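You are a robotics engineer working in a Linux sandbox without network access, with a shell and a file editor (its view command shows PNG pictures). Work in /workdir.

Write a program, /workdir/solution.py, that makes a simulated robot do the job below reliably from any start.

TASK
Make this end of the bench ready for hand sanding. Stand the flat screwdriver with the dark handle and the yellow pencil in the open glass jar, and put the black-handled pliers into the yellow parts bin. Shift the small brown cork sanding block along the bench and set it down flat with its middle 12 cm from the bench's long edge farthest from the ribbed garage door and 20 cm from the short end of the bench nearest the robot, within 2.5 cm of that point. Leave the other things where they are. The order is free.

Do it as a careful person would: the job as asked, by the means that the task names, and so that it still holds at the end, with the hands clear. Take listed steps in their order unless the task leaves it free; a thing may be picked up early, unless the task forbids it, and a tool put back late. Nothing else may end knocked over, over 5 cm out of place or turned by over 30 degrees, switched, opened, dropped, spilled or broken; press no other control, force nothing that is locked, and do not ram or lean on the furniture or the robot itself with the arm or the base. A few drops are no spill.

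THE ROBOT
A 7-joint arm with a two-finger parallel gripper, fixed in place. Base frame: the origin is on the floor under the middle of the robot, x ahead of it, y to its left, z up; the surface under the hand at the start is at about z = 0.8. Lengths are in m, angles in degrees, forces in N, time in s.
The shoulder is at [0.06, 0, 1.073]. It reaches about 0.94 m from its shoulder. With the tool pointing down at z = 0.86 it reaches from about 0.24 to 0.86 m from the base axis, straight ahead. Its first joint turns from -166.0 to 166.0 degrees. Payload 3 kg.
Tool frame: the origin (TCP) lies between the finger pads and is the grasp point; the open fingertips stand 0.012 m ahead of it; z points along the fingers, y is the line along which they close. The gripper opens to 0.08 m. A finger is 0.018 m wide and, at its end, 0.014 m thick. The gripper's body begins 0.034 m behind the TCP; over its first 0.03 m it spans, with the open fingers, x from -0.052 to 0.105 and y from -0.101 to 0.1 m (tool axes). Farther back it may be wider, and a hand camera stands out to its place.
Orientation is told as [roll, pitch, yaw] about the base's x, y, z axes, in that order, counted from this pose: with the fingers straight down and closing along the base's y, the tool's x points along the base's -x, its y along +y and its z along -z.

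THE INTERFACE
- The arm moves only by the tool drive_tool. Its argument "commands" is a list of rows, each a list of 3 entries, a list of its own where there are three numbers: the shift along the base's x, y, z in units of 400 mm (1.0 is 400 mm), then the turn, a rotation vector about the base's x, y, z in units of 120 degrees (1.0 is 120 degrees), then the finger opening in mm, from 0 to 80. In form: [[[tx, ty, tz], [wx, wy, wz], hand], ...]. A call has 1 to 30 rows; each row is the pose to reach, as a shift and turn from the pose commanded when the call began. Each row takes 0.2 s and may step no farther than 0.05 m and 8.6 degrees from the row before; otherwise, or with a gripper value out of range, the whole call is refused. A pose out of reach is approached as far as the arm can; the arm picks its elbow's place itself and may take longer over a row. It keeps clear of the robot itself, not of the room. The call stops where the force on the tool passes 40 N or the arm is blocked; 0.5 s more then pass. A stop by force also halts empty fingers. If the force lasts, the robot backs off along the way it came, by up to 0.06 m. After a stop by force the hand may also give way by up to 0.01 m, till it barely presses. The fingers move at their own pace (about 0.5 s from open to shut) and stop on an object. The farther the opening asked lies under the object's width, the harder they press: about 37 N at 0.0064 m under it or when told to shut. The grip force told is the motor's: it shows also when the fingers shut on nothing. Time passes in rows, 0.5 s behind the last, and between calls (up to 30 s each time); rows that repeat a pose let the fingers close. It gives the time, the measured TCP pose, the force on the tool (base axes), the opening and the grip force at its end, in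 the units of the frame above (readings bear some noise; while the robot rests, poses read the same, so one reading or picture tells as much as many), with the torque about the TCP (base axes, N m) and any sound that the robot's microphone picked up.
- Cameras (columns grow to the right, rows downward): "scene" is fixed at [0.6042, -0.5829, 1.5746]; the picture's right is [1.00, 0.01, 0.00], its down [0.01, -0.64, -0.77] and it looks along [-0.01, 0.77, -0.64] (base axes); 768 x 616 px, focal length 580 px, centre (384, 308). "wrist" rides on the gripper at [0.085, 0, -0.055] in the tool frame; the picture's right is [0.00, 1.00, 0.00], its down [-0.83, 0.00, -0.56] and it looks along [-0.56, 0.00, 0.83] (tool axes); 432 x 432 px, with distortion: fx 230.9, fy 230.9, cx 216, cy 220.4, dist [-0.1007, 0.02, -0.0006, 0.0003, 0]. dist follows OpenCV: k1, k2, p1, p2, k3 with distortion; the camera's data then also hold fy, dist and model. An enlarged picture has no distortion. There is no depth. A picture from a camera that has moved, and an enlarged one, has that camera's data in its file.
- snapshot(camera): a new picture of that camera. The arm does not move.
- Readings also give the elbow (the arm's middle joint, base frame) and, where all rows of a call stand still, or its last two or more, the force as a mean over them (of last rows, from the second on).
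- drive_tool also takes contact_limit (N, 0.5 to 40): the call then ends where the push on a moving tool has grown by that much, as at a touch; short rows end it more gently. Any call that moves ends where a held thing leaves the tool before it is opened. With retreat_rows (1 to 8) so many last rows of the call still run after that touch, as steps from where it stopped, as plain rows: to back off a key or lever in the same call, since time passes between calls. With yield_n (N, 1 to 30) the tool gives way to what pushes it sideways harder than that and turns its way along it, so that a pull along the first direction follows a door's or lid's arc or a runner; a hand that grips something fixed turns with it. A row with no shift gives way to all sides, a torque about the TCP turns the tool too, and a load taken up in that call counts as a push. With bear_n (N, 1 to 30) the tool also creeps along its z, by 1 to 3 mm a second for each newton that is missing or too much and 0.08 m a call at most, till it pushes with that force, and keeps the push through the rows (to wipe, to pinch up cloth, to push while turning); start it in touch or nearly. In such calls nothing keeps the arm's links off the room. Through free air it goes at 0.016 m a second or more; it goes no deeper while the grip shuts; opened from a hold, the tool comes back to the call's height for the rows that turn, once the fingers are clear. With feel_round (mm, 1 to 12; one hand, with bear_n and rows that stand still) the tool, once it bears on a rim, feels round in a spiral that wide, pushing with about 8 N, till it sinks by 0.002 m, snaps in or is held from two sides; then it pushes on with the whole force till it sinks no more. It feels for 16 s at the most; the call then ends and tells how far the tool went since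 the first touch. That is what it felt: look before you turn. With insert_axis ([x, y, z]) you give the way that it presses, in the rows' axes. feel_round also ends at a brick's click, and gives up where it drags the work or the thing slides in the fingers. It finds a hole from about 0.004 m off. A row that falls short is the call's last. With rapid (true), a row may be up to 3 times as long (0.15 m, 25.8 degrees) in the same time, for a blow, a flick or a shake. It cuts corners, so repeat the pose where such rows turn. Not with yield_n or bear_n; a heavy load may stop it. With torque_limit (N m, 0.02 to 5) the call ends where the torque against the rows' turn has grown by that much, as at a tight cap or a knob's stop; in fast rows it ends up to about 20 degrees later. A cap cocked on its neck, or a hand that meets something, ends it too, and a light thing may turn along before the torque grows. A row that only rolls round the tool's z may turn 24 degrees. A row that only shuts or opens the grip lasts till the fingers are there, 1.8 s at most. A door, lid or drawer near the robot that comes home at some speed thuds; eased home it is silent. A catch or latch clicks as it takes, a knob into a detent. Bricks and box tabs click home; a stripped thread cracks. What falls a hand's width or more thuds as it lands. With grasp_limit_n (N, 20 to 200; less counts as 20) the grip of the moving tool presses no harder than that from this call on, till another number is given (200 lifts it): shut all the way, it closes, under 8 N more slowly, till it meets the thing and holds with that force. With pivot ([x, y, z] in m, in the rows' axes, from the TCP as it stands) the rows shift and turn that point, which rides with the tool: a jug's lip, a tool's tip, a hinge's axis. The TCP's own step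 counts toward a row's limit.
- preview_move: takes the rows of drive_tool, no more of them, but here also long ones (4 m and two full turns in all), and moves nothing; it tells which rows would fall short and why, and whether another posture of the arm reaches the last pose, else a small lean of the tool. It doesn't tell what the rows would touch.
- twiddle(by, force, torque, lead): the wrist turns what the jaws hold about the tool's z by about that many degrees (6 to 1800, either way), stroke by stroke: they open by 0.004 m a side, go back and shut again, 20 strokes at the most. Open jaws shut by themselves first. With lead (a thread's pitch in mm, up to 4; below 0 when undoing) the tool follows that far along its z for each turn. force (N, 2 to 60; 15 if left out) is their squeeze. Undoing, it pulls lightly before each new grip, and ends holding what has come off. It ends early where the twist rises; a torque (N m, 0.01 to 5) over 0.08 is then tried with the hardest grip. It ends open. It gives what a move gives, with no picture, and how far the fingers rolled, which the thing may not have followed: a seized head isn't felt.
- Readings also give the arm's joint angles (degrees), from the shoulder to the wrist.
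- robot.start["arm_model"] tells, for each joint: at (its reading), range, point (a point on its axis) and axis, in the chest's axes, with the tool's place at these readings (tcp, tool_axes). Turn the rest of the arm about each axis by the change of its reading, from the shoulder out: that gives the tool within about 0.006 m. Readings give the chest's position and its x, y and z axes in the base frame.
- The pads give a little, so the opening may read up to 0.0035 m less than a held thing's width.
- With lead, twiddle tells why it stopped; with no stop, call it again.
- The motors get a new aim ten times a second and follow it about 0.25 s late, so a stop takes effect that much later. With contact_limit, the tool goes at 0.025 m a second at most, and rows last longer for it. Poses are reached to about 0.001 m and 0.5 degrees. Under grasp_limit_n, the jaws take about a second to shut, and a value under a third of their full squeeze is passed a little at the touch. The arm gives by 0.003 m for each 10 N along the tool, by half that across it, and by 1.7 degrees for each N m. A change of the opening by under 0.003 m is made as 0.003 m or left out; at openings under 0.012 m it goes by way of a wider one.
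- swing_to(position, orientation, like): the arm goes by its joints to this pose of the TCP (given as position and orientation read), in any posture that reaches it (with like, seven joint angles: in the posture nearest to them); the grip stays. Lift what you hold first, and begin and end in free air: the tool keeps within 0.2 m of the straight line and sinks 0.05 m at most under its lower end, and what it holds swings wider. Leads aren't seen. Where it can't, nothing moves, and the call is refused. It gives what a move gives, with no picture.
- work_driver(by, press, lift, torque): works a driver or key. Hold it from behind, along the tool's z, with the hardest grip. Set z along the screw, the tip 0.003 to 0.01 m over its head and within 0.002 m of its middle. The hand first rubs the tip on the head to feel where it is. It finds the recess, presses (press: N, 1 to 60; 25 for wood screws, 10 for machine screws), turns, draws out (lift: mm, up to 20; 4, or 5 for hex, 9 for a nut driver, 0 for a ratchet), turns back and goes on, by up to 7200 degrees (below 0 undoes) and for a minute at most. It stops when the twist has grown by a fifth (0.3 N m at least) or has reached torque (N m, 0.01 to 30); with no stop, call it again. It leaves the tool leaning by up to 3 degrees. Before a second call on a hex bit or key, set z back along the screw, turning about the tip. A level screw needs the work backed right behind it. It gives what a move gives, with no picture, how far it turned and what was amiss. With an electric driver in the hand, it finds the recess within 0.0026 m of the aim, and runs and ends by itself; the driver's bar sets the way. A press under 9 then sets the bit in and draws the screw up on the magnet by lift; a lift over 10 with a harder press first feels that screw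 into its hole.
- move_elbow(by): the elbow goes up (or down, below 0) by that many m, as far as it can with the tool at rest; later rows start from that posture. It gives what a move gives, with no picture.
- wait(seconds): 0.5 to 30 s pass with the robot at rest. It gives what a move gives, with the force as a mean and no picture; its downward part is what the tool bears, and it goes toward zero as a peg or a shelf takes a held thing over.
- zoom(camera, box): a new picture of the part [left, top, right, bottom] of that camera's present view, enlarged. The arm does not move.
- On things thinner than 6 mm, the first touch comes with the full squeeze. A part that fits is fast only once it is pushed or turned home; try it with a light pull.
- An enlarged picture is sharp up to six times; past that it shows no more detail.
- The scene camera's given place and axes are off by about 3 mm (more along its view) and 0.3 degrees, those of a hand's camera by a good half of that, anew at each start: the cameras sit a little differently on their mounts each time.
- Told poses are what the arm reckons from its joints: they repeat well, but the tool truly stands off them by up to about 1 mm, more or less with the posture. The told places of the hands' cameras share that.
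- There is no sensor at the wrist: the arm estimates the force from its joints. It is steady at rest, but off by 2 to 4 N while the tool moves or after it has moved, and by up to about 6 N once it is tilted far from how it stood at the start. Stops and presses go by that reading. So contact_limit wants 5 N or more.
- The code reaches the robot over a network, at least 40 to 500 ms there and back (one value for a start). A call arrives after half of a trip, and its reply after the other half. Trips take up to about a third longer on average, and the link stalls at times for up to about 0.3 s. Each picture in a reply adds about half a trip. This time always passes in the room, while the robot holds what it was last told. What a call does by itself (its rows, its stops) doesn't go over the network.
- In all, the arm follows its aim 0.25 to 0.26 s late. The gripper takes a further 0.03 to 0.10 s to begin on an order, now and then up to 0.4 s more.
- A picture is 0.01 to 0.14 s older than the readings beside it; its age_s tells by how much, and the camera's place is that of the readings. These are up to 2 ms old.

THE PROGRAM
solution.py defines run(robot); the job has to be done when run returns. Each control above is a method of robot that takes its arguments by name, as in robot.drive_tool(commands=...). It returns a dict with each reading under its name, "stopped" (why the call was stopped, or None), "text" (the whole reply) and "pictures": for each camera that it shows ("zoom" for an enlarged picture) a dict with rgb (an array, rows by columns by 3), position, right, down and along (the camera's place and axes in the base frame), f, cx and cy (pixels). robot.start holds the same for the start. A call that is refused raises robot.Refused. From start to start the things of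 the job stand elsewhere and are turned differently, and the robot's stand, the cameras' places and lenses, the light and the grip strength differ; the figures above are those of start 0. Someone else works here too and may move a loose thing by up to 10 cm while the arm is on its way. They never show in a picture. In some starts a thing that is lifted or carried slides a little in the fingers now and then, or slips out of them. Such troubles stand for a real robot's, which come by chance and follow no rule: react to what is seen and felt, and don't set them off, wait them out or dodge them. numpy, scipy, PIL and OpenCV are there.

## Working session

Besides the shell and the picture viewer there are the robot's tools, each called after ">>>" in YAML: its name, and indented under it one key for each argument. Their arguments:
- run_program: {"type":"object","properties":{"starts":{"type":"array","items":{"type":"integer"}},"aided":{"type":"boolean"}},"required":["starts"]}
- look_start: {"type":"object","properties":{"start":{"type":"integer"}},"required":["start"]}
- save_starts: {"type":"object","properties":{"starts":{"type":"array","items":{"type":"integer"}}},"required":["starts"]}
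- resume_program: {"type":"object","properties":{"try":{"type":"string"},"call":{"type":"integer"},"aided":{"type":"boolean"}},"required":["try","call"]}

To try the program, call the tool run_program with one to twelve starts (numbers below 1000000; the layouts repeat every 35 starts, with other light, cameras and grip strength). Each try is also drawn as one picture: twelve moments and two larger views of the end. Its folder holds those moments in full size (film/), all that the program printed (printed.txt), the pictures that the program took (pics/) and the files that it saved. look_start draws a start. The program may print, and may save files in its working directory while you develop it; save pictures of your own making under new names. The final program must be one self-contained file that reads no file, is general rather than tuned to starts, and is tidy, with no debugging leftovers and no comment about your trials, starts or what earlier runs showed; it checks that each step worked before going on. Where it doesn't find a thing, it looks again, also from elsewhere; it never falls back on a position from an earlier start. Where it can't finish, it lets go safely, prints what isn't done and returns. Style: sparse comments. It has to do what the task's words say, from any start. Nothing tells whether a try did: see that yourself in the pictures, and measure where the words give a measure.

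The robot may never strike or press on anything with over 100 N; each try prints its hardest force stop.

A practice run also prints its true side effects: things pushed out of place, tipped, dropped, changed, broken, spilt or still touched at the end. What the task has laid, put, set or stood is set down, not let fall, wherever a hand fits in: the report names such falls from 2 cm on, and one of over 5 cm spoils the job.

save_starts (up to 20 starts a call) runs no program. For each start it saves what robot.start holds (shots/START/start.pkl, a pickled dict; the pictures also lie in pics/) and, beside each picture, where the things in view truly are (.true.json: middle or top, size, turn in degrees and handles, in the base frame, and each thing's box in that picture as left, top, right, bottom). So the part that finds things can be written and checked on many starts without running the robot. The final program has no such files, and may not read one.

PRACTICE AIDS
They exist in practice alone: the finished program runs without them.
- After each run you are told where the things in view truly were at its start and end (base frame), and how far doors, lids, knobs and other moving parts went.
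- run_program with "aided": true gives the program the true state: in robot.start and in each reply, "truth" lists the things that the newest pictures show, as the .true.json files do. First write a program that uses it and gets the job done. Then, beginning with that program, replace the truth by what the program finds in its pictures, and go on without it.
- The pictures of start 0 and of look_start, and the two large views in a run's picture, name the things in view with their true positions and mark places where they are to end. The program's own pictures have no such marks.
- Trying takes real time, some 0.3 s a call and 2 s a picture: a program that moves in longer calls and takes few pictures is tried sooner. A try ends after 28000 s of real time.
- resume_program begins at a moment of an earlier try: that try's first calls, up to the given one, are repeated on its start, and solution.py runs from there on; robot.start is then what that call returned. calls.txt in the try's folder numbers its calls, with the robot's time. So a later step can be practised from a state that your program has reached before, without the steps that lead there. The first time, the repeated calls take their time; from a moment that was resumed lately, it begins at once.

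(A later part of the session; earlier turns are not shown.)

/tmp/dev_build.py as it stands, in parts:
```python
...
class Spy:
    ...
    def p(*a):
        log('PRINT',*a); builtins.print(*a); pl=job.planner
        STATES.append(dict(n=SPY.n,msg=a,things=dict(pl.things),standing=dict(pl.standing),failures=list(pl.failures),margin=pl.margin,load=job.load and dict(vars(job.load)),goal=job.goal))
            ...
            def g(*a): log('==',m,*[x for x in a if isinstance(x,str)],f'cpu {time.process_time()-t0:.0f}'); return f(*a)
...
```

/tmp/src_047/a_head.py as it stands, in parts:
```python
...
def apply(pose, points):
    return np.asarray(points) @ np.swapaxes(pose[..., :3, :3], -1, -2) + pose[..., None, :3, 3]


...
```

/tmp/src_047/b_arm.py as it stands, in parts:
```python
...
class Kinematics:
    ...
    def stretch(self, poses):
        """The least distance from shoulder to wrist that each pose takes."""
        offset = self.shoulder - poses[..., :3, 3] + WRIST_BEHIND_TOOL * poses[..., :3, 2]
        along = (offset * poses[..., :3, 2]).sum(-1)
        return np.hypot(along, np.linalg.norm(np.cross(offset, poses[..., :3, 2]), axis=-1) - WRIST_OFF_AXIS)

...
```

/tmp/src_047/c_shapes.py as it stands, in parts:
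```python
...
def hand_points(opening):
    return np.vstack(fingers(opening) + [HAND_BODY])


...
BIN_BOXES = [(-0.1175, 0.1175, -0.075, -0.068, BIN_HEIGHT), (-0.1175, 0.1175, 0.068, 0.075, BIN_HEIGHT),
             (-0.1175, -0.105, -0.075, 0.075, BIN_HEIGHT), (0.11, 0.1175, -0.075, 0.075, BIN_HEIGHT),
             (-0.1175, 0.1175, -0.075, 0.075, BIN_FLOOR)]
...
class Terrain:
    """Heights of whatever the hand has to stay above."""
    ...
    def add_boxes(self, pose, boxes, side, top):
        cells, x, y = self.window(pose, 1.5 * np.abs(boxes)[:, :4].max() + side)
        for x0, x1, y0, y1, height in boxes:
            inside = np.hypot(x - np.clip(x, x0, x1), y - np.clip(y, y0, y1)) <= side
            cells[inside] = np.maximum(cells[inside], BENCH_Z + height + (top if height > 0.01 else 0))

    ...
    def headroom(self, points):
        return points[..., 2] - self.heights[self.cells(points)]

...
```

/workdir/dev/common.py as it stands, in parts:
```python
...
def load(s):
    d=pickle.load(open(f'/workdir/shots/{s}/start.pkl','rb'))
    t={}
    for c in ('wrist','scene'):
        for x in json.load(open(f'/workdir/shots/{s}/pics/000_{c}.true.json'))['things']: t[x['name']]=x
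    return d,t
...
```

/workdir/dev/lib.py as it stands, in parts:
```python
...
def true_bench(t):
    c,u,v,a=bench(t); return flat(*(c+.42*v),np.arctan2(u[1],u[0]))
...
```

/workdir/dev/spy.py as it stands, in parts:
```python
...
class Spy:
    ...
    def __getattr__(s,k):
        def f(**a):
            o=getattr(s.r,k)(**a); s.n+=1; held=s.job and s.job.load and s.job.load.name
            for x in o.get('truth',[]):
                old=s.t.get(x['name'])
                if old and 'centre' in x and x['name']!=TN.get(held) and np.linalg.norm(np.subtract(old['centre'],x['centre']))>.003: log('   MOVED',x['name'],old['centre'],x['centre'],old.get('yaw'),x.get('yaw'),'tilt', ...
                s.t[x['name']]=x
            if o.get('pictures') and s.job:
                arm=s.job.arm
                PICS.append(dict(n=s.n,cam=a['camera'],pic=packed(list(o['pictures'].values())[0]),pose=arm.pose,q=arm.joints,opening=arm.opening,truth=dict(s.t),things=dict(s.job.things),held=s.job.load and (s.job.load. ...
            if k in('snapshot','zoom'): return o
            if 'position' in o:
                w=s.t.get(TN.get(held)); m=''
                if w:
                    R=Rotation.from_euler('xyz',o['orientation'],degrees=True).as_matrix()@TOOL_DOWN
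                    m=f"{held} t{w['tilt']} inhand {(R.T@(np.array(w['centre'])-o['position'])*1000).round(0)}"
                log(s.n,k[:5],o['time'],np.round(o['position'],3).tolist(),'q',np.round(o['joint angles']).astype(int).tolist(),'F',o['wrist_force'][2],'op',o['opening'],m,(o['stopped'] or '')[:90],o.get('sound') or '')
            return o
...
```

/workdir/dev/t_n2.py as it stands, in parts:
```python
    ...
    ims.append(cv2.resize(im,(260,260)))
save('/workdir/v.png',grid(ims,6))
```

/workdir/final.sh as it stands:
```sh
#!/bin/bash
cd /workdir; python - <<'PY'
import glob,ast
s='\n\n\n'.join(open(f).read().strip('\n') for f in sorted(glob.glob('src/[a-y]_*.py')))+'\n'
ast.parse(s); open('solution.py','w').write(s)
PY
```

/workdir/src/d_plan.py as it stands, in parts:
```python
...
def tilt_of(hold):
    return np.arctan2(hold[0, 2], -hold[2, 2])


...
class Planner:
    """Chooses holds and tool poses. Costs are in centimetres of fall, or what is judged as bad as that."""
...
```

```bash
cd /workdir/dev && cat > t_slope.py <<'EOF'
from lib import *
import re,sys
for d in sorted(sum([glob.glob(f'/workdir/runs/{r}_start*') for r in sys.argv[1:]],[])):
    r,s=d.split('/')[-1].split('_start')
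    try: D=pickle.load(open(d+'/pics.pkl','rb'))
    except Exception as e: continue
    P=[x for x in D['pics'] if x['held'] and x['held'][0]=='pliers' and 'bin' in x['things'] and np.linalg.norm((x['pose']-x['things']['bin'])[:2,3])<.16 and x['pose'][2,3]<.98]
    if not P: continue
    x=P[-1]; t=x['truth']['pliers']; B=np.linalg.inv(x['things']['bin'])
    T=Terrain(); T.add_boxes(x['things']['bin'],BIN_BOXES,0.001,0); H=hand_points(.066); hr=T.headroom(apply(x['pose'],H)); k=hr.argmin()
    pl=Planner(Kinematics(D['start'])); pl.bench=D['bench']; pl.things.update(x['things'])
    tool=B@x['pose']; lean=np.degrees(np.arccos(-tool[2,2]))
    print(r,s,'z',t['centre'][2],'slope',min(t['tilt'],180-t['tilt']),'hand z',x['pose'][2,3].round(3),'lean',round(lean),'x up',round(np.degrees(np.arcsin(tool[2,0]))),'y up',round(np.degrees(np.arcsin(tool[2,1]))),'gap',hr[k].round(3),'at',H[k].round(2),'hold',round(np.degrees(tilt_of(x['held'][1]))),'cam fwd' if x['held'][1][0,0]>0 or x['held'][1][2,0]>.5 else 'cam back','stretch',pl.kinematics.stretch(x['pose']).round(2),'r',np.hypot(*x['pose'][:2,3]).round(2))
EOF
python t_slope.py 032 034 035 036 039 040 041 042 044 045 046 054 055 056
```

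```text
032 134 z 0.855 slope 33 hand z 0.898 lean 4 x up 4 y up 0 gap 0.005 at [-0.02  0.07 -0.03] hold 43 cam fwd stretch 0.7 r 0.84
032 137 z 0.864 slope 41 hand z 0.915 lean 34 x up 34 y up 0 gap 0.007 at [-0.02  0.08 -0.03] hold 16 cam back stretch 0.7 r 0.92
034 145 z 0.864 slope 41 hand z 0.915 lean 33 x up -33 y up 0 gap 0.007 at [ 0.02 -0.07 -0.03] hold 15 cam fwd stretch 0.67 r 0.89
034 149 z 0.889 slope 75 hand z 0.955 lean 51 x up 49 y up -10 gap 0.015 at [-0.05  0.02 -0.04] hold 30 cam back stretch 0.7 r 0.93
034 151 z 0.855 slope 33 hand z 0.901 lean 7 x up 6 y up -1 gap 0.006 at [-0.02  0.07 -0.03] hold 61 cam fwd stretch 0.57 r 0.74
034 153 z 0.868 slope 44 hand z 0.921 lean 32 x up 32 y up 0 gap 0.015 at [-0.02 -0.07 -0.03] hold 18 cam back stretch 0.69 r 0.93
034 154 z 0.879 slope 57 hand z 0.938 lean 62 x up 62 y up 0 gap 0.013 at [-0.02 -0.07 -0.03] hold 0 cam back stretch 0.64 r 0.83
034 160 z 0.865 slope 42 hand z 0.914 lean 34 x up 34 y up 0 gap 0.007 at [-0.02  0.08 -0.03] hold 15 cam back stretch 0.69 r 0.9
034 163 z 0.858 slope 35 hand z 0.905 lean 14 x up 14 y up 0 gap 0.008 at [-0.02  0.07 -0.03] hold 30 cam back stretch 0.7 r 0.83
034 169 z 0.866 slope 42 hand z 0.918 lean 12 x up -12 y up 0 gap 0.017 at [-0.01 -0.06 -0.02] hold 68 cam fwd stretch 0.66 r 0.77
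034 170 z 0.854 slope 33 hand z 0.898 lean 2 x up 2 y up 0 gap 0.006 at [-0.02 -0.07 -0.03] hold 42 cam fwd stretch 0.33 r 0.46
034 172 z 0.865 slope 42 hand z 0.915 lean 36 x up 36 y up -1 gap 0.005 at [-0.02  0.07 -0.03] hold 13 cam back stretch 0.69 r 0.92
034 174 z 0.867 slope 43 hand z 0.917 lean 37 x up 37 y up 0 gap 0.007 at [-0.02 -0.09 -0.03] hold 12 cam back stretch 0.7 r 0.92
035 146 z 0.871 slope 47 hand z 0.926 lean 39 x up 39 y up 0 gap 0.015 at [-0.02 -0.07 -0.03] hold 15 cam back stretch 0.7 r 0.94
036 140 z 0.883 slope 63 hand z 0.948 lean 39 x up 39 y up 0 gap 0.034 at [-0.01 -0.06 -0.02] hold 30 cam back stretch 0.66 r 0.92
036 147 z 0.865 slope 41 hand z 0.915 lean 36 x up 36 y up 0 gap 0.006 at [-0.02 -0.07 -0.03] hold 12 cam back stretch 0.68 r 0.92
036 155 z 0.864 slope 40 hand z 0.914 lean 34 x up -34 y up 0 gap 0.007 at [ 0.02  0.07 -0.03] hold 15 cam fwd stretch 0.7 r 0.93
039 155 z 0.863 slope 40 hand z 0.915 lean 33 x up -33 y up 0 gap 0.007 at [ 0.02 -0.07 -0.03] hold 15 cam fwd stretch 0.7 r 0.93
040 150 z 0.872 slope 49 hand z 0.928 lean 43 x up 43 y up -1 gap 0.015 at [-0.02  0.07 -0.03] hold 12 cam back stretch 0.7 r 0.94
041 159 z 0.859 slope 36 hand z 0.906 lean 10 x up -10 y up 0 gap 0.011 at [ 0.02  0.07 -0.03] hold 34 cam fwd stretch 0.69 r 0.85
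042 102 z 0.865 slope 41 hand z 0.915 lean 34 x up 33 y up 0 gap 0.008 at [-0.02 -0.08 -0.03] hold 13 cam back stretch 0.7 r 0.92
042 135 z 0.888 slope 71 hand z 0.961 lean 16 x up -16 y up -3 gap 0.054 at [ 0.1   0.01 -0.05] hold 55 cam fwd stretch 0.34 r 0.44
042 137 z 0.87 slope 47 hand z 0.923 lean 12 x up -3 y up -12 gap 0.015 at [-0.01  0.08 -0.03] hold 47 cam fwd stretch 0.71 r 0.9
042 147 z 0.869 slope 45 hand z 0.923 lean 42 x up 41 y up 0 gap 0.011 at [-0.02  0.08 -0.03] hold 13 cam back stretch 0.68 r 0.93
042 170 z 0.855 slope 33 hand z 0.9 lean 9 x up 9 y up 1 gap 0.005 at [-0.02 -0.07 -0.03] hold 48 cam fwd stretch 0.34 r 0.46
044 141 z 0.887 slope 71 hand z 0.955 lean 35 x up -35 y up 0 gap 0.012 at [ 0.1   0.   -0.05] hold 42 cam fwd stretch 0.7 r 0.9
045 146 z 0.871 slope 47 hand z 0.925 lean 39 x up 39 y up 0 gap 0.015 at [-0.02 -0.07 -0.03] hold 16 cam back stretch 0.7 r 0.94
046 134 z 0.855 slope 33 hand z 0.899 lean 2 x up 2 y up 0 gap 0.007 at [-0.02 -0.07 -0.03] hold 42 cam fwd stretch 0.7 r 0.84
054 179 z 0.863 slope 40 hand z 0.917 lean 29 x up 29 y up 1 gap 0.004 at [-0.05  0.   -0.04] hold 93 cam fwd stretch 0.59 r 0.76
055 179 z 0.859 slope 36 hand z 0.906 lean 16 x up -16 y up -1 gap 0.007 at [ 0.02  0.07 -0.03] hold 28 cam fwd stretch 0.65 r 0.82
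056 179 z 0.863 slope 40 hand z 0.916 lean 18 x up 18 y up -1 gap 0.015 at [ 0.01 -0.06 -0.02] hold 97 cam fwd stretch 0.6 r 0.76
```

```bash
cd /workdir && python dev/mkrel.py 032_start134 246 a && echo ok
```

```text
ok
```

>>> resume_program:
  try: "030_start134"
  call: 157
  aided: true

```text
start 134: the program ran to its end; ended at 369 s after 10 calls; force stops 0; side effects: none; picture: runs/063_start134/film.png
truly, at the start (base frame, m): flat screwdriver middle [0.518, 0.428, 0.813], turned -168.0 degrees; brush jar middle [0.769, 0.45, 0.879], turned -101.0 degrees; pencil middle [0.635, 0.368, 0.804], turned -122.0 degrees; pliers middle [0.217, 0.327, 0.808], turned 42.0 degrees; parts bin middle [0.8, 0.035, 0.862], turned -59.0 degrees; sanding block middle [0.581, 0.639, 0.815], turned -135.0 degrees; bench top top [1.315, 0.863, 0.8], turned -135.0 degrees; sheet sander switch middle [0.473, 0.146, 0.969], slid to 0.0 (shut 0.0, open 0.01); sheet sander middle [0.464, 0.145, 0.883], turned 7.0 degrees; rear paper clamp middle [0.401, 0.161, 0.819], turned to -0.0 degrees (shut 0.0, open 70.0)
truly, at the end (base frame, m): flat screwdriver middle [0.518, 0.428, 0.813], turned -168.0 degrees; brush jar middle [0.769, 0.45, 0.879], turned -101.0 degrees; pliers middle [0.799, 0.038, 0.812], turned -146.0 degrees; parts bin middle [0.796, 0.033, 0.862], turned -60.0 degrees; sanding block middle [0.581, 0.639, 0.815], turned -135.0 degrees; claw hammer middle [1.125, 0.2, 0.813], turned -135.0 degrees; front paper clamp middle [0.58, 0.183, 0.819], turned to -0.0 degrees (shut 0.0, open 70.0); sheet sander switch middle [0.473, 0.146, 0.969], slid to 0.0 (shut 0.0, open 0.01); sheet sander middle [0.464, 0.145, 0.883], turned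 7.0 degrees
truly, parts that move: sheet sander switch slides from 0 (shut) to 10 (open) mm: 0 at the start, 0 to 0 on the way, 0 at the end; rear paper clamp turns from 0 (shut) to 70 (open) degrees: -0 at the start, -0 to -0 on the way, -0 at the end; front paper clamp turns from 0 (shut) to 70 (open) degrees: -0 at the start, -0 to -0 on the way, -0 at the end
start [0.8386 0.0563 0.8971] 0.0542 [([0.791, 0.036, 0.854], 32, None)] gap 0.0023
end [0.8396 0.0563 0.8912] 0.0662 [([0.799, 0.038, 0.812], 1, None)] gap 0.0
```

```bash
cd /workdir && ./final.sh && awk 'length>120' solution.py | wc -l && wc -l solution.py && grep -n "pickle\|open(\|truth" solution.py; cp solution.py /tmp/solution_064.py; rm -rf /tmp/src_064; cp -r src /tmp/src_064
```

```text
0
1985 solution.py
1312:            pose = max([pose] + [self.fit_open(pose, spread) for spread in SPREADS[1:]], key=self.likeness)
1315:    def fit_open(self, pose, spread):
```

>>> run_program:
  starts: [187,188,189,190,191,192,193,194,195,196,197,198]

```text
start 187: the program ran to its end; ended at 359 s after 165 calls; force stops 0; side effects: none; picture: runs/064_start187/film.png
truly, at the start (base frame, m): flat screwdriver middle [0.619, -0.114, 0.813], turned 147.0 degrees; brush jar middle [0.819, -0.418, 0.879], turned -29.0 degrees; pencil middle [0.659, -0.239, 0.804], turned -167.0 degrees; pliers middle [0.421, -0.017, 0.808], turned 95.0 degrees; parts bin middle [0.557, -0.668, 0.862], turned 85.0 degrees; sanding block middle [0.799, -0.178, 0.815], turned -180.0 degrees; bench top top [1.49, -0.37, 0.8], turned -180.0 degrees; sheet sander switch middle [0.387, -0.281, 0.969], slid to 0.0 (shut 0.0, open 0.01); sheet sander middle [0.38, -0.275, 0.883], turned -38.0 degrees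; rear paper clamp middle [0.347, -0.22, 0.819], turned to -0.0 degrees (shut 0.0, open 70.0)
truly, at the end (base frame, m): flat screwdriver middle [0.819, -0.402, 0.911], turned -76.0 degrees; brush jar middle [0.819, -0.418, 0.879], turned -29.0 degrees; pencil middle [0.826, -0.422, 0.872], turned -84.0 degrees; parts bin middle [0.557, -0.668, 0.862], turned 85.0 degrees; sanding block middle [0.472, -0.07, 0.815], turned -180.0 degrees; sheet sander switch middle [0.387, -0.281, 0.969], slid to 0.0 (shut 0.0, open 0.01); rear paper clamp middle [0.347, -0.22, 0.819], turned to -0.0 degrees (shut 0.0, open 70.0); sheet sander middle [0.38, -0.275, 0.883], turned -38.0 degrees; front paper clamp middle [0.49, -0.331, 0.819], turned to -0.0 degrees (shut 0.0, open 70.0)
truly, parts that move: sheet sander switch slides from 0 (shut) to 10 (open) mm: 0 at the start, 0 to 0 on the way, 0 at the end; rear paper clamp turns from 0 (shut) to 70 (open) degrees: -0 at the start, -0 to -0 on the way, -0 at the end; front paper clamp turns from 0 (shut) to 70 (open) degrees: -0 at the start, -0 to -0 on the way, -0 at the end
pencil: cannot see the pencil in the jar

start 188: the program ran to its end; ended at 396 s after 169 calls; force stops 0; side effects: none; picture: runs/064_start188/film.png
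truly, at the start (base frame, m): flat screwdriver middle [0.597, -0.012, 0.813], turned -78.0 degrees; brush jar middle [0.643, 0.33, 0.879], turned -158.0 degrees; pencil middle [0.657, 0.105, 0.804], turned -32.0 degrees; pliers middle [0.696, -0.287, 0.808], turned -31.0 degrees; parts bin middle [0.877, 0.273, 0.862], turned -44.0 degrees; sanding block middle [0.502, 0.202, 0.815], turned -45.0 degrees; long mitred rail middle [0.458, 0.339, 0.819], turned 43.0 degrees; picture frame middle [0.333, 0.482, 0.806], turned -45.0 degrees
truly, at the end (base frame, m): flat screwdriver middle [0.64, 0.33, 0.904], turned 124.0 degrees; brush jar middle [0.643, 0.33, 0.879], turned -158.0 degrees; pencil middle [0.633, 0.328, 0.872], turned 61.0 degrees; pliers middle [0.864, 0.272, 0.812], turned -165.0 degrees; parts bin middle [0.875, 0.273, 0.862], turned -44.0 degrees; sanding block middle [0.673, -0.147, 0.815], turned -45.0 degrees; sheet sander switch middle [0.879, -0.057, 0.969], slid to 0.0 (shut 0.0, open 0.01); rear paper clamp middle [0.864, -0.129, 0.819], turned to -0.0 degrees (shut 0.0, open 70.0); sheet sander middle [0.881, -0.066, 0.883], turned 97.0 degrees; front paper clamp middle [0.842, 0.051, 0.819], turned to -0.0 degrees (shut 0.0, open 70.0)
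truly, parts that move: sheet sander switch slides from 0 (shut) to 10 (open) mm: 0 at the start, 0 to 0 on the way, 0 at the end; front paper clamp turns from 0 (shut) to 70 (open) degrees: -0 at the start, -0 to -0 on the way, -0 at the end; rear paper clamp turns from 0 (shut) to 70 (open) degrees: -0 at the start, -0 to -0 on the way, -0 at the end

start 189: the program ran to its end; ended at 348 s after 168 calls; force stops 0; side effects: none; picture: runs/064_start189/film.png
truly, at the start (base frame, m): flat screwdriver middle [0.42, 0.235, 0.813], turned -78.0 degrees; brush jar middle [0.434, 0.482, 0.879], turned -134.0 degrees; pencil middle [0.481, 0.352, 0.804], turned -32.0 degrees; pliers middle [0.544, -0.009, 0.808], turned 175.0 degrees; parts bin middle [0.605, 0.559, 0.862], turned -145.0 degrees; sanding block middle [0.273, 0.412, 0.815], turned -45.0 degrees; bench top top [-0.014, 1.032, 0.8], turned -45.0 degrees; long mitred rail middle [0.281, 0.586, 0.819], turned 43.0 degrees
truly, at the end (base frame, m): flat screwdriver middle [0.435, 0.483, 0.904], turned -5.0 degrees; brush jar middle [0.434, 0.482, 0.879], turned -134.0 degrees; pencil middle [0.428, 0.478, 0.871], turned 133.0 degrees; pliers middle [0.586, 0.575, 0.812], turned -65.0 degrees; parts bin middle [0.604, 0.559, 0.862], turned -145.0 degrees; sanding block middle [0.497, 0.097, 0.815], turned -45.0 degrees; bench top top [-0.014, 1.032, 0.8], turned -45.0 degrees; sheet sander switch middle [0.703, 0.19, 0.969], slid to 0.0 (shut 0.0, open 0.01); rear paper clamp middle [0.687, 0.118, 0.819], turned to -0.0 degrees (shut 0.0, open 70.0); sheet sander middle [0.704, 0.181, 0.883], turned 97.0 degrees; front paper clamp middle [0.665, 0.298, 0.819], turned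 to -0.0 degrees (shut 0.0, open 70.0)
truly, parts that move: sheet sander switch slides from 0 (shut) to 10 (open) mm: 0 at the start, 0 to 0 on the way, 0 at the end; front paper clamp turns from 0 (shut) to 70 (open) degrees: -0 at the start, -0 to -0 on the way, -0 at the end; rear paper clamp turns from 0 (shut) to 70 (open) degrees: -0 at the start, -0 to -0 on the way, -0 at the end

start 190: the program ran to its end; ended at 446 s after 228 calls; force stops 1, the hardest at 51 N; side effects: none; picture: runs/064_start190/film.png
truly, at the start (base frame, m): flat screwdriver middle [0.414, 0.319, 0.813], turned -123.0 degrees; brush jar middle [0.755, 0.48, 0.879], turned -118.0 degrees; pencil middle [0.539, 0.359, 0.804], turned -77.0 degrees; pliers middle [0.373, 0.038, 0.808], turned 120.0 degrees; parts bin middle [0.872, 0.199, 0.862], turned -29.0 degrees; sanding block middle [0.327, 0.518, 0.815], turned -90.0 degrees; sheet sander switch middle [0.581, 0.087, 0.969], slid to 0.0 (shut 0.0, open 0.01); sheet sander middle [0.575, 0.08, 0.883], turned 52.0 degrees; rear paper clamp middle [0.52, 0.047, 0.819], turned to -0.0 degrees (shut 0.0, open 70.0)
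truly, at the end (base frame, m): flat screwdriver middle [0.754, 0.481, 0.903], turned 90.0 degrees; brush jar middle [0.755, 0.48, 0.879], turned -118.0 degrees; pencil middle [0.764, 0.481, 0.872], turned -83.0 degrees; pliers middle [0.873, 0.216, 0.812], turned -129.0 degrees; parts bin middle [0.866, 0.192, 0.862], turned -28.0 degrees; sanding block middle [0.369, 0.172, 0.815], turned -90.0 degrees; sheet sander switch middle [0.581, 0.087, 0.969], slid to 0.0 (shut 0.0, open 0.01); rear paper clamp middle [0.52, 0.047, 0.819], turned to -0.0 degrees (shut 0.0, open 70.0); sheet sander middle [0.575, 0.08, 0.883], turned 52.0 degrees; front paper clamp middle [0.631, 0.19, 0.819], turned to -0.0 degrees (shut 0.0, open 70.0)
truly, parts that move: sheet sander switch slides from 0 (shut) to 10 (open) mm: 0 at the start, 0 to 0 on the way, 0 at the end; rear paper clamp turns from 0 (shut) to 70 (open) degrees: -0 at the start, -0 to -0 on the way, -0 at the end; front paper clamp turns from 0 (shut) to 70 (open) degrees: -0 at the start, -0 to -0 on the way, -0 at the end
pliers: the pliers slipped out of the fingers
pliers: the pliers slipped out of the fingers

start 191: the program ran to its end; ended at 360 s after 194 calls; force stops 0; side effects: none; picture: runs/064_start191/film.png
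truly, at the start (base frame, m): flat screwdriver middle [0.376, -0.208, 0.813], turned -168.0 degrees; brush jar middle [0.718, -0.3, 0.879], turned -115.0 degrees; pencil middle [0.494, -0.269, 0.804], turned -122.0 degrees; pliers middle [0.157, -0.394, 0.808], turned 29.0 degrees; parts bin middle [0.723, -0.597, 0.862], turned 34.0 degrees; sanding block middle [0.488, -0.085, 0.815], turned -135.0 degrees; bench top top [1.174, 0.226, 0.8], turned -135.0 degrees; sheet sander switch middle [0.331, -0.49, 0.969], slid to 0.0 (shut 0.0, open 0.01)
truly, at the end (base frame, m): flat screwdriver middle [0.719, -0.301, 0.904], turned -109.0 degrees; brush jar middle [0.718, -0.3, 0.879], turned -115.0 degrees; pencil middle [0.726, -0.301, 0.871], turned -63.0 degrees; pliers middle [0.727, -0.587, 0.812], turned 139.0 degrees; parts bin middle [0.723, -0.597, 0.862], turned 34.0 degrees; sanding block middle [0.24, -0.28, 0.815], turned 45.0 degrees; sheet sander switch middle [0.331, -0.49, 0.969], slid to 0.0 (shut 0.0, open 0.01); rear paper clamp middle [0.259, -0.475, 0.819], turned to -0.0 degrees (shut 0.0, open 70.0); sheet sander middle [0.322, -0.492, 0.883], turned 7.0 degrees; front paper clamp middle [0.439, -0.453, 0.819], turned to -0.0 degrees (shut 0.0, open 70.0)
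truly, parts that move: sheet sander switch slides from 0 (shut) to 10 (open) mm: 0 at the start, 0 to 0 on the way, 0 at the end; rear paper clamp turns from 0 (shut) to 70 (open) degrees: -0 at the start, -0 to -0 on the way, -0 at the end; front paper clamp turns from 0 (shut) to 70 (open) degrees: -0 at the start, -0 to -0 on the way, -0 at the end

start 192: the program ran to its end; ended at 433 s after 226 calls; force stops 0; side effects: none; picture: runs/064_start192/film.png
truly, at the start (base frame, m): flat screwdriver middle [0.214, 0.519, 0.813], turned -123.0 degrees; brush jar middle [0.489, 0.666, 0.879], turned -100.0 degrees; pencil middle [0.339, 0.559, 0.804], turned -77.0 degrees; pliers middle [0.139, 0.315, 0.808], turned 42.0 degrees; parts bin middle [0.738, 0.434, 0.862], turned -45.0 degrees; sanding block middle [0.275, 0.739, 0.815], turned -90.0 degrees; sheet sander switch middle [0.381, 0.287, 0.969], slid to 0.0 (shut 0.0, open 0.01); sheet sander middle [0.375, 0.28, 0.883], turned 52.0 degrees; front paper clamp middle [0.431, 0.39, 0.819], turned to -0.0 degrees (shut 0.0, open 70.0); rear paper clamp middle [0.32, 0.247, 0.819], turned to -0.0 degrees (shut 0.0, open 70.0)
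truly, at the end (base frame, m): flat screwdriver middle [0.49, 0.665, 0.904], turned -68.0 degrees; brush jar middle [0.489, 0.666, 0.879], turned -100.0 degrees; pencil middle [0.494, 0.671, 0.871], turned 21.0 degrees; parts bin middle [0.742, 0.437, 0.862], turned -45.0 degrees; sanding block middle [0.17, 0.372, 0.815], turned -91.0 degrees; sheet sander switch middle [0.381, 0.287, 0.969], slid to 0.0 (shut 0.0, open 0.01); rear paper clamp middle [0.32, 0.247, 0.819], turned to -0.0 degrees (shut 0.0, open 70.0); sheet sander middle [0.375, 0.28, 0.883], turned 52.0 degrees; front paper clamp middle [0.431, 0.39, 0.819], turned to -0.0 degrees (shut 0.0, open 70.0)
truly, parts that move: sheet sander switch slides from 0 (shut) to 10 (open) mm: 0 at the start, 0 to 0 on the way, 0 at the end; front paper clamp turns from 0 (shut) to 70 (open) degrees: -0 at the start, -0 to -0 on the way, -0 at the end; rear paper clamp turns from 0 (shut) to 70 (open) degrees: -0 at the start, -0 to -0 on the way, -0 at the end
pliers: the pliers slipped out of the fingers

start 193: the program ran to its end; ended at 388 s after 196 calls; force stops 0; side effects: none; picture: runs/064_start193/film.png
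truly, at the start (base frame, m): flat screwdriver middle [0.42, 0.094, 0.813], turned -78.0 degrees; brush jar middle [0.534, 0.412, 0.879], turned -153.0 degrees; pencil middle [0.481, 0.211, 0.804], turned -32.0 degrees; pliers middle [0.506, -0.118, 0.808], turned -166.0 degrees; parts bin middle [0.833, 0.382, 0.862], turned -74.0 degrees; sanding block middle [0.303, 0.252, 0.815], turned -45.0 degrees; bench top top [-0.014, 0.891, 0.8], turned -45.0 degrees; sheet sander switch middle [0.703, 0.049, 0.969], slid to 0.0 (shut 0.0, open 0.01)
truly, at the end (base frame, m): flat screwdriver middle [0.535, 0.413, 0.903], turned -8.0 degrees; brush jar middle [0.534, 0.412, 0.879], turned -153.0 degrees; pencil middle [0.528, 0.41, 0.87], turned 122.0 degrees; pliers middle [0.83, 0.384, 0.812], turned -162.0 degrees; parts bin middle [0.83, 0.381, 0.862], turned -74.0 degrees; sanding block middle [0.495, -0.042, 0.815], turned 135.0 degrees; bench top top [-0.014, 0.891, 0.8], turned -45.0 degrees; sheet sander switch middle [0.703, 0.049, 0.969], slid to 0.0 (shut 0.0, open 0.01); rear paper clamp middle [0.688, -0.023, 0.819], turned to -0.0 degrees (shut 0.0, open 70.0); sheet sander middle [0.704, 0.04, 0.883], turned 97.0 degrees; front paper clamp middle [0.665, 0.156, 0.819], turned to -0.0 degrees (shut 0.0, open 70.0)
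truly, parts that move: sheet sander switch slides from 0 (shut) to 10 (open) mm: 0 at the start, 0 to 0 on the way, 0 at the end; rear paper clamp turns from 0 (shut) to 70 (open) degrees: -0 at the start, -0 to -0 on the way, -0 at the end; front paper clamp turns from 0 (shut) to 70 (open) degrees: -0 at the start, -0 to -0 on the way, -0 at the end

start 194: the program ran to its end; ended at 253 s after 138 calls; force stops 0; side effects: none; picture: runs/064_start194/film.png
truly, at the start (base frame, m): flat screwdriver middle [0.589, 0.216, 0.813], turned -168.0 degrees; brush jar middle [0.904, 0.033, 0.879], turned 123.0 degrees; pencil middle [0.706, 0.156, 0.804], turned -122.0 degrees; pliers middle [0.385, 0.126, 0.808], turned -133.0 degrees; parts bin middle [0.805, -0.228, 0.862], turned 132.0 degrees; sanding block middle [0.771, 0.322, 0.815], turned -135.0 degrees; sheet sander switch middle [0.543, -0.066, 0.969], slid to 0.0 (shut 0.0, open 0.01)
truly, at the end (base frame, m): flat screwdriver middle [0.897, 0.047, 0.91], turned -45.0 degrees; brush jar middle [0.904, 0.033, 0.879], turned 123.0 degrees; pencil middle [0.912, 0.027, 0.872], turned -107.0 degrees; pliers middle [0.804, -0.221, 0.812], turned -138.0 degrees; parts bin middle [0.805, -0.228, 0.862], turned 132.0 degrees; sanding block middle [0.455, 0.141, 0.815], turned -135.0 degrees; sheet sander switch middle [0.543, -0.066, 0.969], slid to 0.0 (shut 0.0, open 0.01); rear paper clamp middle [0.472, -0.051, 0.819], turned to -0.0 degrees (shut 0.0, open 70.0); sheet sander middle [0.534, -0.067, 0.883], turned 7.0 degrees; front paper clamp middle [0.651, -0.029, 0.819], turned to -0.0 degrees (shut 0.0, open 70.0)
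truly, parts that move: sheet sander switch slides from 0 (shut) to 10 (open) mm: 0 at the start, 0 to 0 on the way, 0 at the end; front paper clamp turns from 0 (shut) to 70 (open) degrees: -0 at the start, -0 to -0 on the way, -0 at the end; rear paper clamp turns from 0 (shut) to 70 (open) degrees: -0 at the start, -0 to -0 on the way, -0 at the end

start 195: the program ran to its end; ended at 381 s after 175 calls; force stops 0; side effects: none; picture: runs/064_start195/film.png
truly, at the start (base frame, m): flat screwdriver middle [0.381, 0.414, 0.813], turned -33.0 degrees; brush jar middle [0.163, 0.586, 0.879], turned 98.0 degrees; pencil middle [0.341, 0.539, 0.804], turned 13.0 degrees; pliers middle [0.653, 0.29, 0.808], turned 171.0 degrees; parts bin middle [0.37, 0.78, 0.862], turned 0.0 degrees; sanding block middle [0.182, 0.403, 0.815], turned 0.0 degrees; bench top top [-0.49, 0.67, 0.8], turned 0.0 degrees; long mitred rail middle [0.035, 0.563, 0.819], turned 88.0 degrees
truly, at the end (base frame, m): flat screwdriver middle [0.164, 0.587, 0.904], turned -10.0 degrees; brush jar middle [0.163, 0.586, 0.879], turned 99.0 degrees; pliers middle [0.366, 0.806, 0.812], turned -98.0 degrees; parts bin middle [0.37, 0.782, 0.862], turned 0.0 degrees; sanding block middle [0.529, 0.369, 0.815], turned 0.0 degrees; bench top top [-0.49, 0.67, 0.8], turned 0.0 degrees; sheet sander switch middle [0.613, 0.581, 0.969], slid to 0.0 (shut 0.0, open 0.01); rear paper clamp middle [0.653, 0.52, 0.819], turned to -0.0 degrees (shut 0.0, open 70.0); sheet sander middle [0.62, 0.575, 0.883], turned 142.0 degrees; front paper clamp middle [0.51, 0.631, 0.819], turned to -0.0 degrees (shut 0.0, open 70.0)
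truly, parts that move: sheet sander switch slides from 0 (shut) to 10 (open) mm: 0 at the start, 0 to 0 on the way, 0 at the end; front paper clamp turns from 0 (shut) to 70 (open) degrees: -0 at the start, -0 to -0 on the way, -0 at the end; rear paper clamp turns from 0 (shut) to 70 (open) degrees: -0 at the start, -0 to -0 on the way, -0 at the end

start 196: the program ran to its end; ended at 296 s after 135 calls; force stops 0; side effects: none; picture: runs/064_start196/film.png
truly, at the start (base frame, m): flat screwdriver middle [0.414, 0.019, 0.813], turned -123.0 degrees; brush jar middle [0.8, 0.182, 0.879], turned 149.0 degrees; pencil middle [0.539, 0.059, 0.804], turned -77.0 degrees; pliers middle [0.303, -0.247, 0.808], turned -116.0 degrees; parts bin middle [0.908, -0.076, 0.862], turned -16.0 degrees; sanding block middle [0.395, 0.193, 0.815], turned -90.0 degrees; bench top top [0.67, 0.89, 0.8], turned -90.0 degrees
truly, at the end (base frame, m): flat screwdriver middle [0.799, 0.181, 0.904], turned 164.0 degrees; brush jar middle [0.8, 0.182, 0.879], turned 149.0 degrees; pencil middle [0.802, 0.192, 0.873], turned 6.0 degrees; pliers middle [0.917, -0.051, 0.812], turned -121.0 degrees; parts bin middle [0.909, -0.074, 0.862], turned -16.0 degrees; sanding block middle [0.372, -0.125, 0.815], turned 90.0 degrees; sheet sander switch middle [0.581, -0.213, 0.969], slid to 0.0 (shut 0.0, open 0.01); rear paper clamp middle [0.52, -0.253, 0.819], turned to -0.0 degrees (shut 0.0, open 70.0); sheet sander middle [0.575, -0.22, 0.883], turned 52.0 degrees; front paper clamp middle [0.631, -0.11, 0.819], turned to -0.0 degrees (shut 0.0, open 70.0)
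truly, parts that move: sheet sander switch slides from 0 (shut) to 10 (open) mm: 0 at the start, 0 to 0 on the way, 0 at the end; front paper clamp turns from 0 (shut) to 70 (open) degrees: -0 at the start, -0 to -0 on the way, -0 at the end; rear paper clamp turns from 0 (shut) to 70 (open) degrees: -0 at the start, -0 to -0 on the way, -0 at the end

start 197: the program ran to its end; ended at 307 s after 168 calls; force stops 0; side effects: none; picture: runs/064_start197/film.png
truly, at the start (base frame, m): flat screwdriver middle [0.518, 0.357, 0.813], turned -168.0 degrees; brush jar middle [0.796, 0.161, 0.879], turned 154.0 degrees; pencil middle [0.635, 0.297, 0.804], turned -122.0 degrees; pliers middle [0.305, 0.307, 0.808], turned -134.0 degrees; parts bin middle [0.733, -0.105, 0.862], turned -38.0 degrees; sanding block middle [0.635, 0.477, 0.815], turned -135.0 degrees; bench top top [1.315, 0.792, 0.8], turned -135.0 degrees; sheet sander switch middle [0.473, 0.075, 0.969], slid to 0.0 (shut 0.0, open 0.01)
truly, at the end (base frame, m): flat screwdriver middle [0.796, 0.16, 0.903], turned -91.0 degrees; brush jar middle [0.796, 0.161, 0.879], turned 154.0 degrees; pencil middle [0.804, 0.162, 0.872], turned -40.0 degrees; pliers middle [0.742, -0.087, 0.812], turned -126.0 degrees; parts bin middle [0.732, -0.107, 0.862], turned -38.0 degrees; sanding block middle [0.383, 0.282, 0.815], turned -135.0 degrees; sheet sander switch middle [0.473, 0.075, 0.969], slid to 0.0 (shut 0.0, open 0.01); rear paper clamp middle [0.401, 0.09, 0.819], turned to -0.0 degrees (shut 0.0, open 70.0); sheet sander middle [0.464, 0.074, 0.883], turned 7.0 degrees; front paper clamp middle [0.58, 0.112, 0.819], turned to -0.0 degrees (shut 0.0, open 70.0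)
truly, parts that move: sheet sander switch slides from 0 (shut) to 10 (open) mm: 0 at the start, 0 to 0 on the way, 0 at the end; front paper clamp turns from 0 (shut) to 70 (open) degrees: -0 at the start, -0 to -0 on the way, -0 at the end; rear paper clamp turns from 0 (shut) to 70 (open) degrees: -0 at the start, -0 to -0 on the way, -0 at the end

start 198: the program ran to its end; ended at 348 s after 181 calls; force stops 0; side effects: none; picture: runs/064_start198/film.png
truly, at the start (base frame, m): flat screwdriver middle [0.381, 0.414, 0.813], turned -33.0 degrees; brush jar middle [0.16, 0.569, 0.879], turned 7.0 degrees; pencil middle [0.341, 0.539, 0.804], turned 13.0 degrees; pliers middle [0.641, 0.322, 0.808], turned 147.0 degrees; parts bin middle [0.281, 0.758, 0.862], turned -68.0 degrees; sanding block middle [0.352, 0.296, 0.815], turned 0.0 degrees; bench top top [-0.49, 0.67, 0.8], turned 0.0 degrees
truly, at the end (base frame, m): flat screwdriver middle [0.159, 0.568, 0.903], turned -172.0 degrees; brush jar middle [0.16, 0.569, 0.879], turned 7.0 degrees; pencil middle [0.16, 0.561, 0.871], turned 161.0 degrees; pliers middle [0.277, 0.759, 0.812], turned -157.0 degrees; parts bin middle [0.28, 0.757, 0.862], turned -68.0 degrees; sanding block middle [0.532, 0.37, 0.815], turned 0.0 degrees; bench top top [-0.49, 0.67, 0.8], turned 0.0 degrees; sheet sander switch middle [0.613, 0.581, 0.969], slid to 0.0 (shut 0.0, open 0.01); rear paper clamp middle [0.653, 0.52, 0.819], turned to -0.0 degrees (shut 0.0, open 70.0); sheet sander middle [0.62, 0.575, 0.883], turned 142.0 degrees; front paper clamp middle [0.51, 0.631, 0.819], turned to -0.0 degrees (shut 0.0, open 70.0)
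truly, parts that move: sheet sander switch slides from 0 (shut) to 10 (open) mm: 0 at the start, 0 to 0 on the way, 0 at the end; front paper clamp turns from 0 (shut) to 70 (open) degrees: -0 at the start, -0 to -0 on the way, -0 at the end; rear paper clamp turns from 0 (shut) to 70 (open) degrees: -0 at the start, -0 to -0 on the way, -0 at the end
```

```bash
cd /workdir/dev && cat > blk.py <<'EOF'
from lib import *
import sys,json
for a in sys.argv[1:]:
    s,x,y=a.split(','); g=apply(true_bench(load(int(s)%35)[1]),[(.2,.3,0)])[0]
    print(s,'goal',g[:2].round(3),'off mm',round(1000*np.hypot(g[0]-float(x),g[1]-float(y)),1))
EOF
python blk.py 187,0.472,-0.07 188,0.673,-0.147 189,0.497,0.097 190,0.369,0.172 191,0.24,-0.28 192,0.17,0.372 193,0.495,-0.042 194,0.455,0.141 195,0.529,0.369 196,0.372,-0.125 197,0.383,0.282 198,0.532,0.37; for s in 187 192 195; do ls ../runs/064_start$s/pics | grep png | tr '\n' ' '; echo; done
```

```text
187 goal [ 0.47 -0.07] off mm 1.7
188 goal [ 0.671 -0.148] off mm 2.0
189 goal [0.495 0.099] off mm 2.9
190 goal [0.37 0.17] off mm 2.1
191 goal [ 0.241 -0.283] off mm 3.4
192 goal [0.17 0.37] off mm 1.7
193 goal [ 0.495 -0.042] off mm 0.3
194 goal [0.453 0.142] off mm 1.9
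195 goal [0.53 0.37] off mm 1.5
196 goal [ 0.37 -0.13] off mm 5.0
197 goal [0.382 0.283] off mm 1.1
198 goal [0.53 0.37] off mm 2.3
000_scene.png 000_wrist.png 001_scene.png 002_wrist.png 005_wrist.png 006_zoom.png 009_wrist.png 010_zoom.png 012_wrist.png 013_zoom.png 016_wrist.png 017_zoom.png 018_wrist.png 020_zoom.png 024_wrist.png 025_zoom.png 028_wrist.png 029_zoom.png 031_wrist.png 032_zoom.png 035_wrist.png 036_zoom.png 039_wrist.png 040_zoom.png 043_wrist.png 044_zoom.png 047_wrist.png 048_zoom.png 051_wrist.png 052_zoom.png 057_wrist.png 058_zoom.png 063_wrist.png 064_zoom.png 066_wrist.png 067_zoom.png 074_wrist.png 075_zoom.png 079_wrist.png 080_zoom.png 083_wrist.png 084_zoom.png 087_wrist.png 088_zoom.png 090_wrist.png 091_zoom.png 096_wrist.png 097_zoom.png 104_wrist.png 105_zoom.png 108_wrist.png 109_zoom.png 116_wrist.png 117_zoom.png 124_wrist.png 125_zoom.png 127_wrist.png 128_zoom.png 131_wrist.png 132_zoom.png 134_wrist.png 135_zoom.png 139_wrist.png 140_zoom.png 144_wrist.png 145_zoom.png 147_wrist.png 148_zoom.png 156_wrist.png 157_zoom.png 161_wrist.png 162_zoom.png 163_wrist.png 164_zoom.png 168_wrist.png 169_zoom.png 171_wrist.png 172_zoom.png 175_wrist.png 176_zoom.png 181_wrist.png 182_zoom.png 184_wrist.png 185_zoom.png 193_wrist.png 194_zoom.png 
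000_scene.png 000_wrist.png 001_scene.png 002_wrist.png 004_wrist.png 005_zoom.png 008_wrist.png 009_zoom.png 011_wrist.png 012_zoom.png 015_wrist.png 016_zoom.png 020_wrist.png 021_zoom.png 024_wrist.png 025_zoom.png 030_wrist.png 031_zoom.png 036_wrist.png 037_zoom.png 040_wrist.png 041_zoom.png 050_wrist.png 051_zoom.png 054_wrist.png 055_zoom.png 058_wrist.png 059_zoom.png 064_wrist.png 065_zoom.png 070_wrist.png 071_zoom.png 075_wrist.png 076_zoom.png 083_wrist.png 084_zoom.png 088_wrist.png 089_zoom.png 092_wrist.png 093_zoom.png 095_wrist.png 096_zoom.png 101_wrist.png 102_zoom.png 109_wrist.png 110_zoom.png 112_wrist.png 113_zoom.png 121_wrist.png 122_zoom.png 126_wrist.png 127_zoom.png 129_wrist.png 130_zoom.png 135_wrist.png 136_zoom.png 144_wrist.png 145_zoom.png 147_wrist.png 148_zoom.png 150_wrist.png 151_zoom.png 155_wrist.png 156_zoom.png 160_wrist.png 161_zoom.png 163_wrist.png 164_zoom.png 169_wrist.png 170_zoom.png 176_wrist.png 177_zoom.png 180_wrist.png 181_zoom.png 186_wrist.png 187_zoom.png 194_wrist.png 195_zoom.png 198_wrist.png 199_zoom.png 202_wrist.png 203_zoom.png 206_wrist.png 207_zoom.png 211_wrist.png 212_zoom.png 214_wrist.png 215_zoom.png 222_wrist.png 223_zoom.png 228_wrist.png 229_zoom.png 230_wrist.png 231_zoom.png 233_wrist.png 234_zoom.png 236_wrist.png 237_zoom.png 240_wrist.png 241_zoom.png 246_wrist.png 247_zoom.png 249_wrist.png 250_zoom.png 258_wrist.png 259_zoom.png 
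000_scene.png 000_wrist.png 001_scene.png 002_wrist.png 005_wrist.png 006_zoom.png 009_wrist.png 010_zoom.png 012_wrist.png 013_zoom.png 016_wrist.png 017_zoom.png 020_wrist.png 021_zoom.png 024_wrist.png 025_zoom.png 030_wrist.png 031_zoom.png 036_wrist.png 037_zoom.png 040_wrist.png 041_zoom.png 051_wrist.png 052_zoom.png 055_wrist.png 056_zoom.png 059_wrist.png 060_zoom.png 065_wrist.png 066_zoom.png 071_wrist.png 072_zoom.png 078_wrist.png 079_zoom.png 086_wrist.png 087_zoom.png 091_wrist.png 092_zoom.png 096_wrist.png 097_zoom.png 101_wrist.png 102_zoom.png 104_wrist.png 105_zoom.png 110_wrist.png 111_zoom.png 120_wrist.png 121_zoom.png 123_wrist.png 124_zoom.png 130_wrist.png 131_zoom.png 138_wrist.png 139_zoom.png 141_wrist.png 142_zoom.png 145_wrist.png 146_zoom.png 148_wrist.png 149_zoom.png 152_wrist.png 153_zoom.png 158_wrist.png 159_zoom.png 161_wrist.png 162_zoom.png 169_wrist.png 170_zoom.png 175_wrist.png 176_zoom.png 177_wrist.png 178_zoom.png 181_wrist.png 182_zoom.png 185_wrist.png 186_zoom.png 189_wrist.png 190_zoom.png 194_wrist.png 195_zoom.png 198_wrist.png 199_zoom.png 207_wrist.png 208_zoom.png 
```

View /workdir/runs/064_start187/film.png

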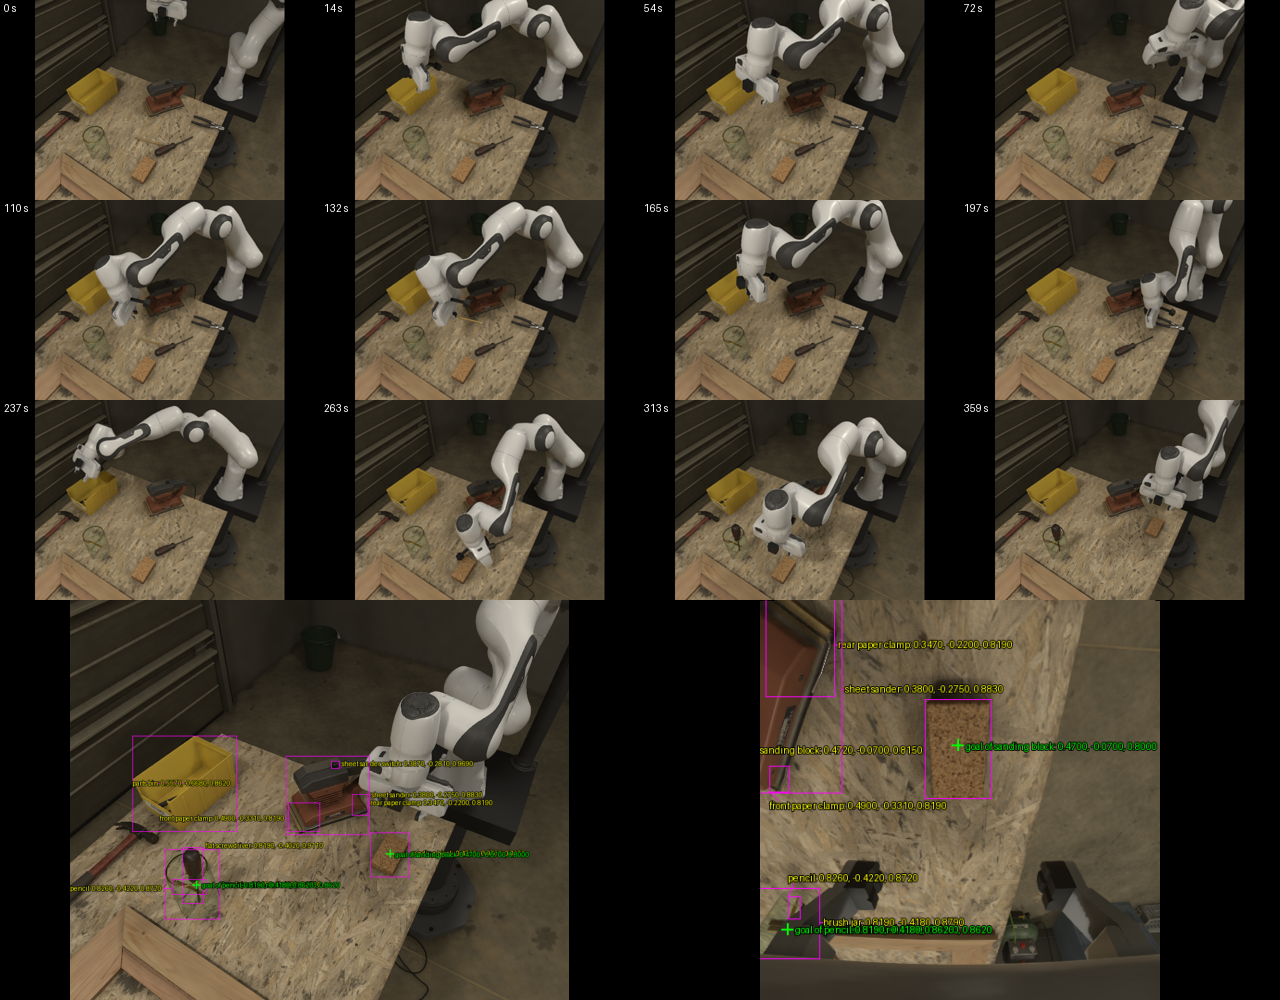

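```bash
cd /workdir/dev && cat > chk.py <<'EOF'
"""usage: chk.py RUN start,x,y,z ... : the last pictures that look down into a container at x,y"""
import sys,glob,json,numpy as np,cv2
rows=[]
for a in sys.argv[2:]:
    s,*p=a.split(','); p=np.array(p,float); tiles=[]
    for f in sorted(glob.glob(f'/workdir/runs/{sys.argv[1]}_start{s}/pics/*.png'))[::-1]:
        c=json.load(open(f[:-3]+'json')); c=c.get('camera',c) if isinstance(c.get('camera'),dict) else c
        d=p-np.array(c['position']); z=d@c['along']
        if z<=0: continue
        u=c['cx']+c['f']*(d@c['right'])/z; v=c['cy']+c['f']*(d@c['down'])/z; im=cv2.imread(f); h=c['f']*.13/z
        steep=-d[2]/np.linalg.norm(d)
        if not(20<u<im.shape[1]-20 and 20<v<im.shape[0]*(.62 if 'wrist' in f else .97)) or (p[2]<.85 and steep<.8) or h<45: continue
        k=110/h; t=cv2.warpAffine(im,np.array([[k,0,110-k*u],[0,k,110-k*v]]),(220,220)); t=(255*(t/255)**.7).astype(np.uint8)
        cv2.putText(t,s+' '+f.split('/')[-1][:-4],(2,12),0,.42,(255,255,0)); tiles.append(t)
        if len(tiles)==5: break
    rows.append(np.hstack(tiles+[np.zeros((220,220,3),np.uint8)]*(5-len(tiles))))
cv2.imwrite('/workdir/v.png',np.vstack(rows))
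EOF
python chk.py 064 187,.557,-.668,.82 192,.742,.437,.82 195,.163,.586,.88 && python chk.py 047 2>/dev/null; python chk.py 064 187,.557,-.668,.82 192,.742,.437,.82 195,.163,.586,.88
```

```text
(no output)
```

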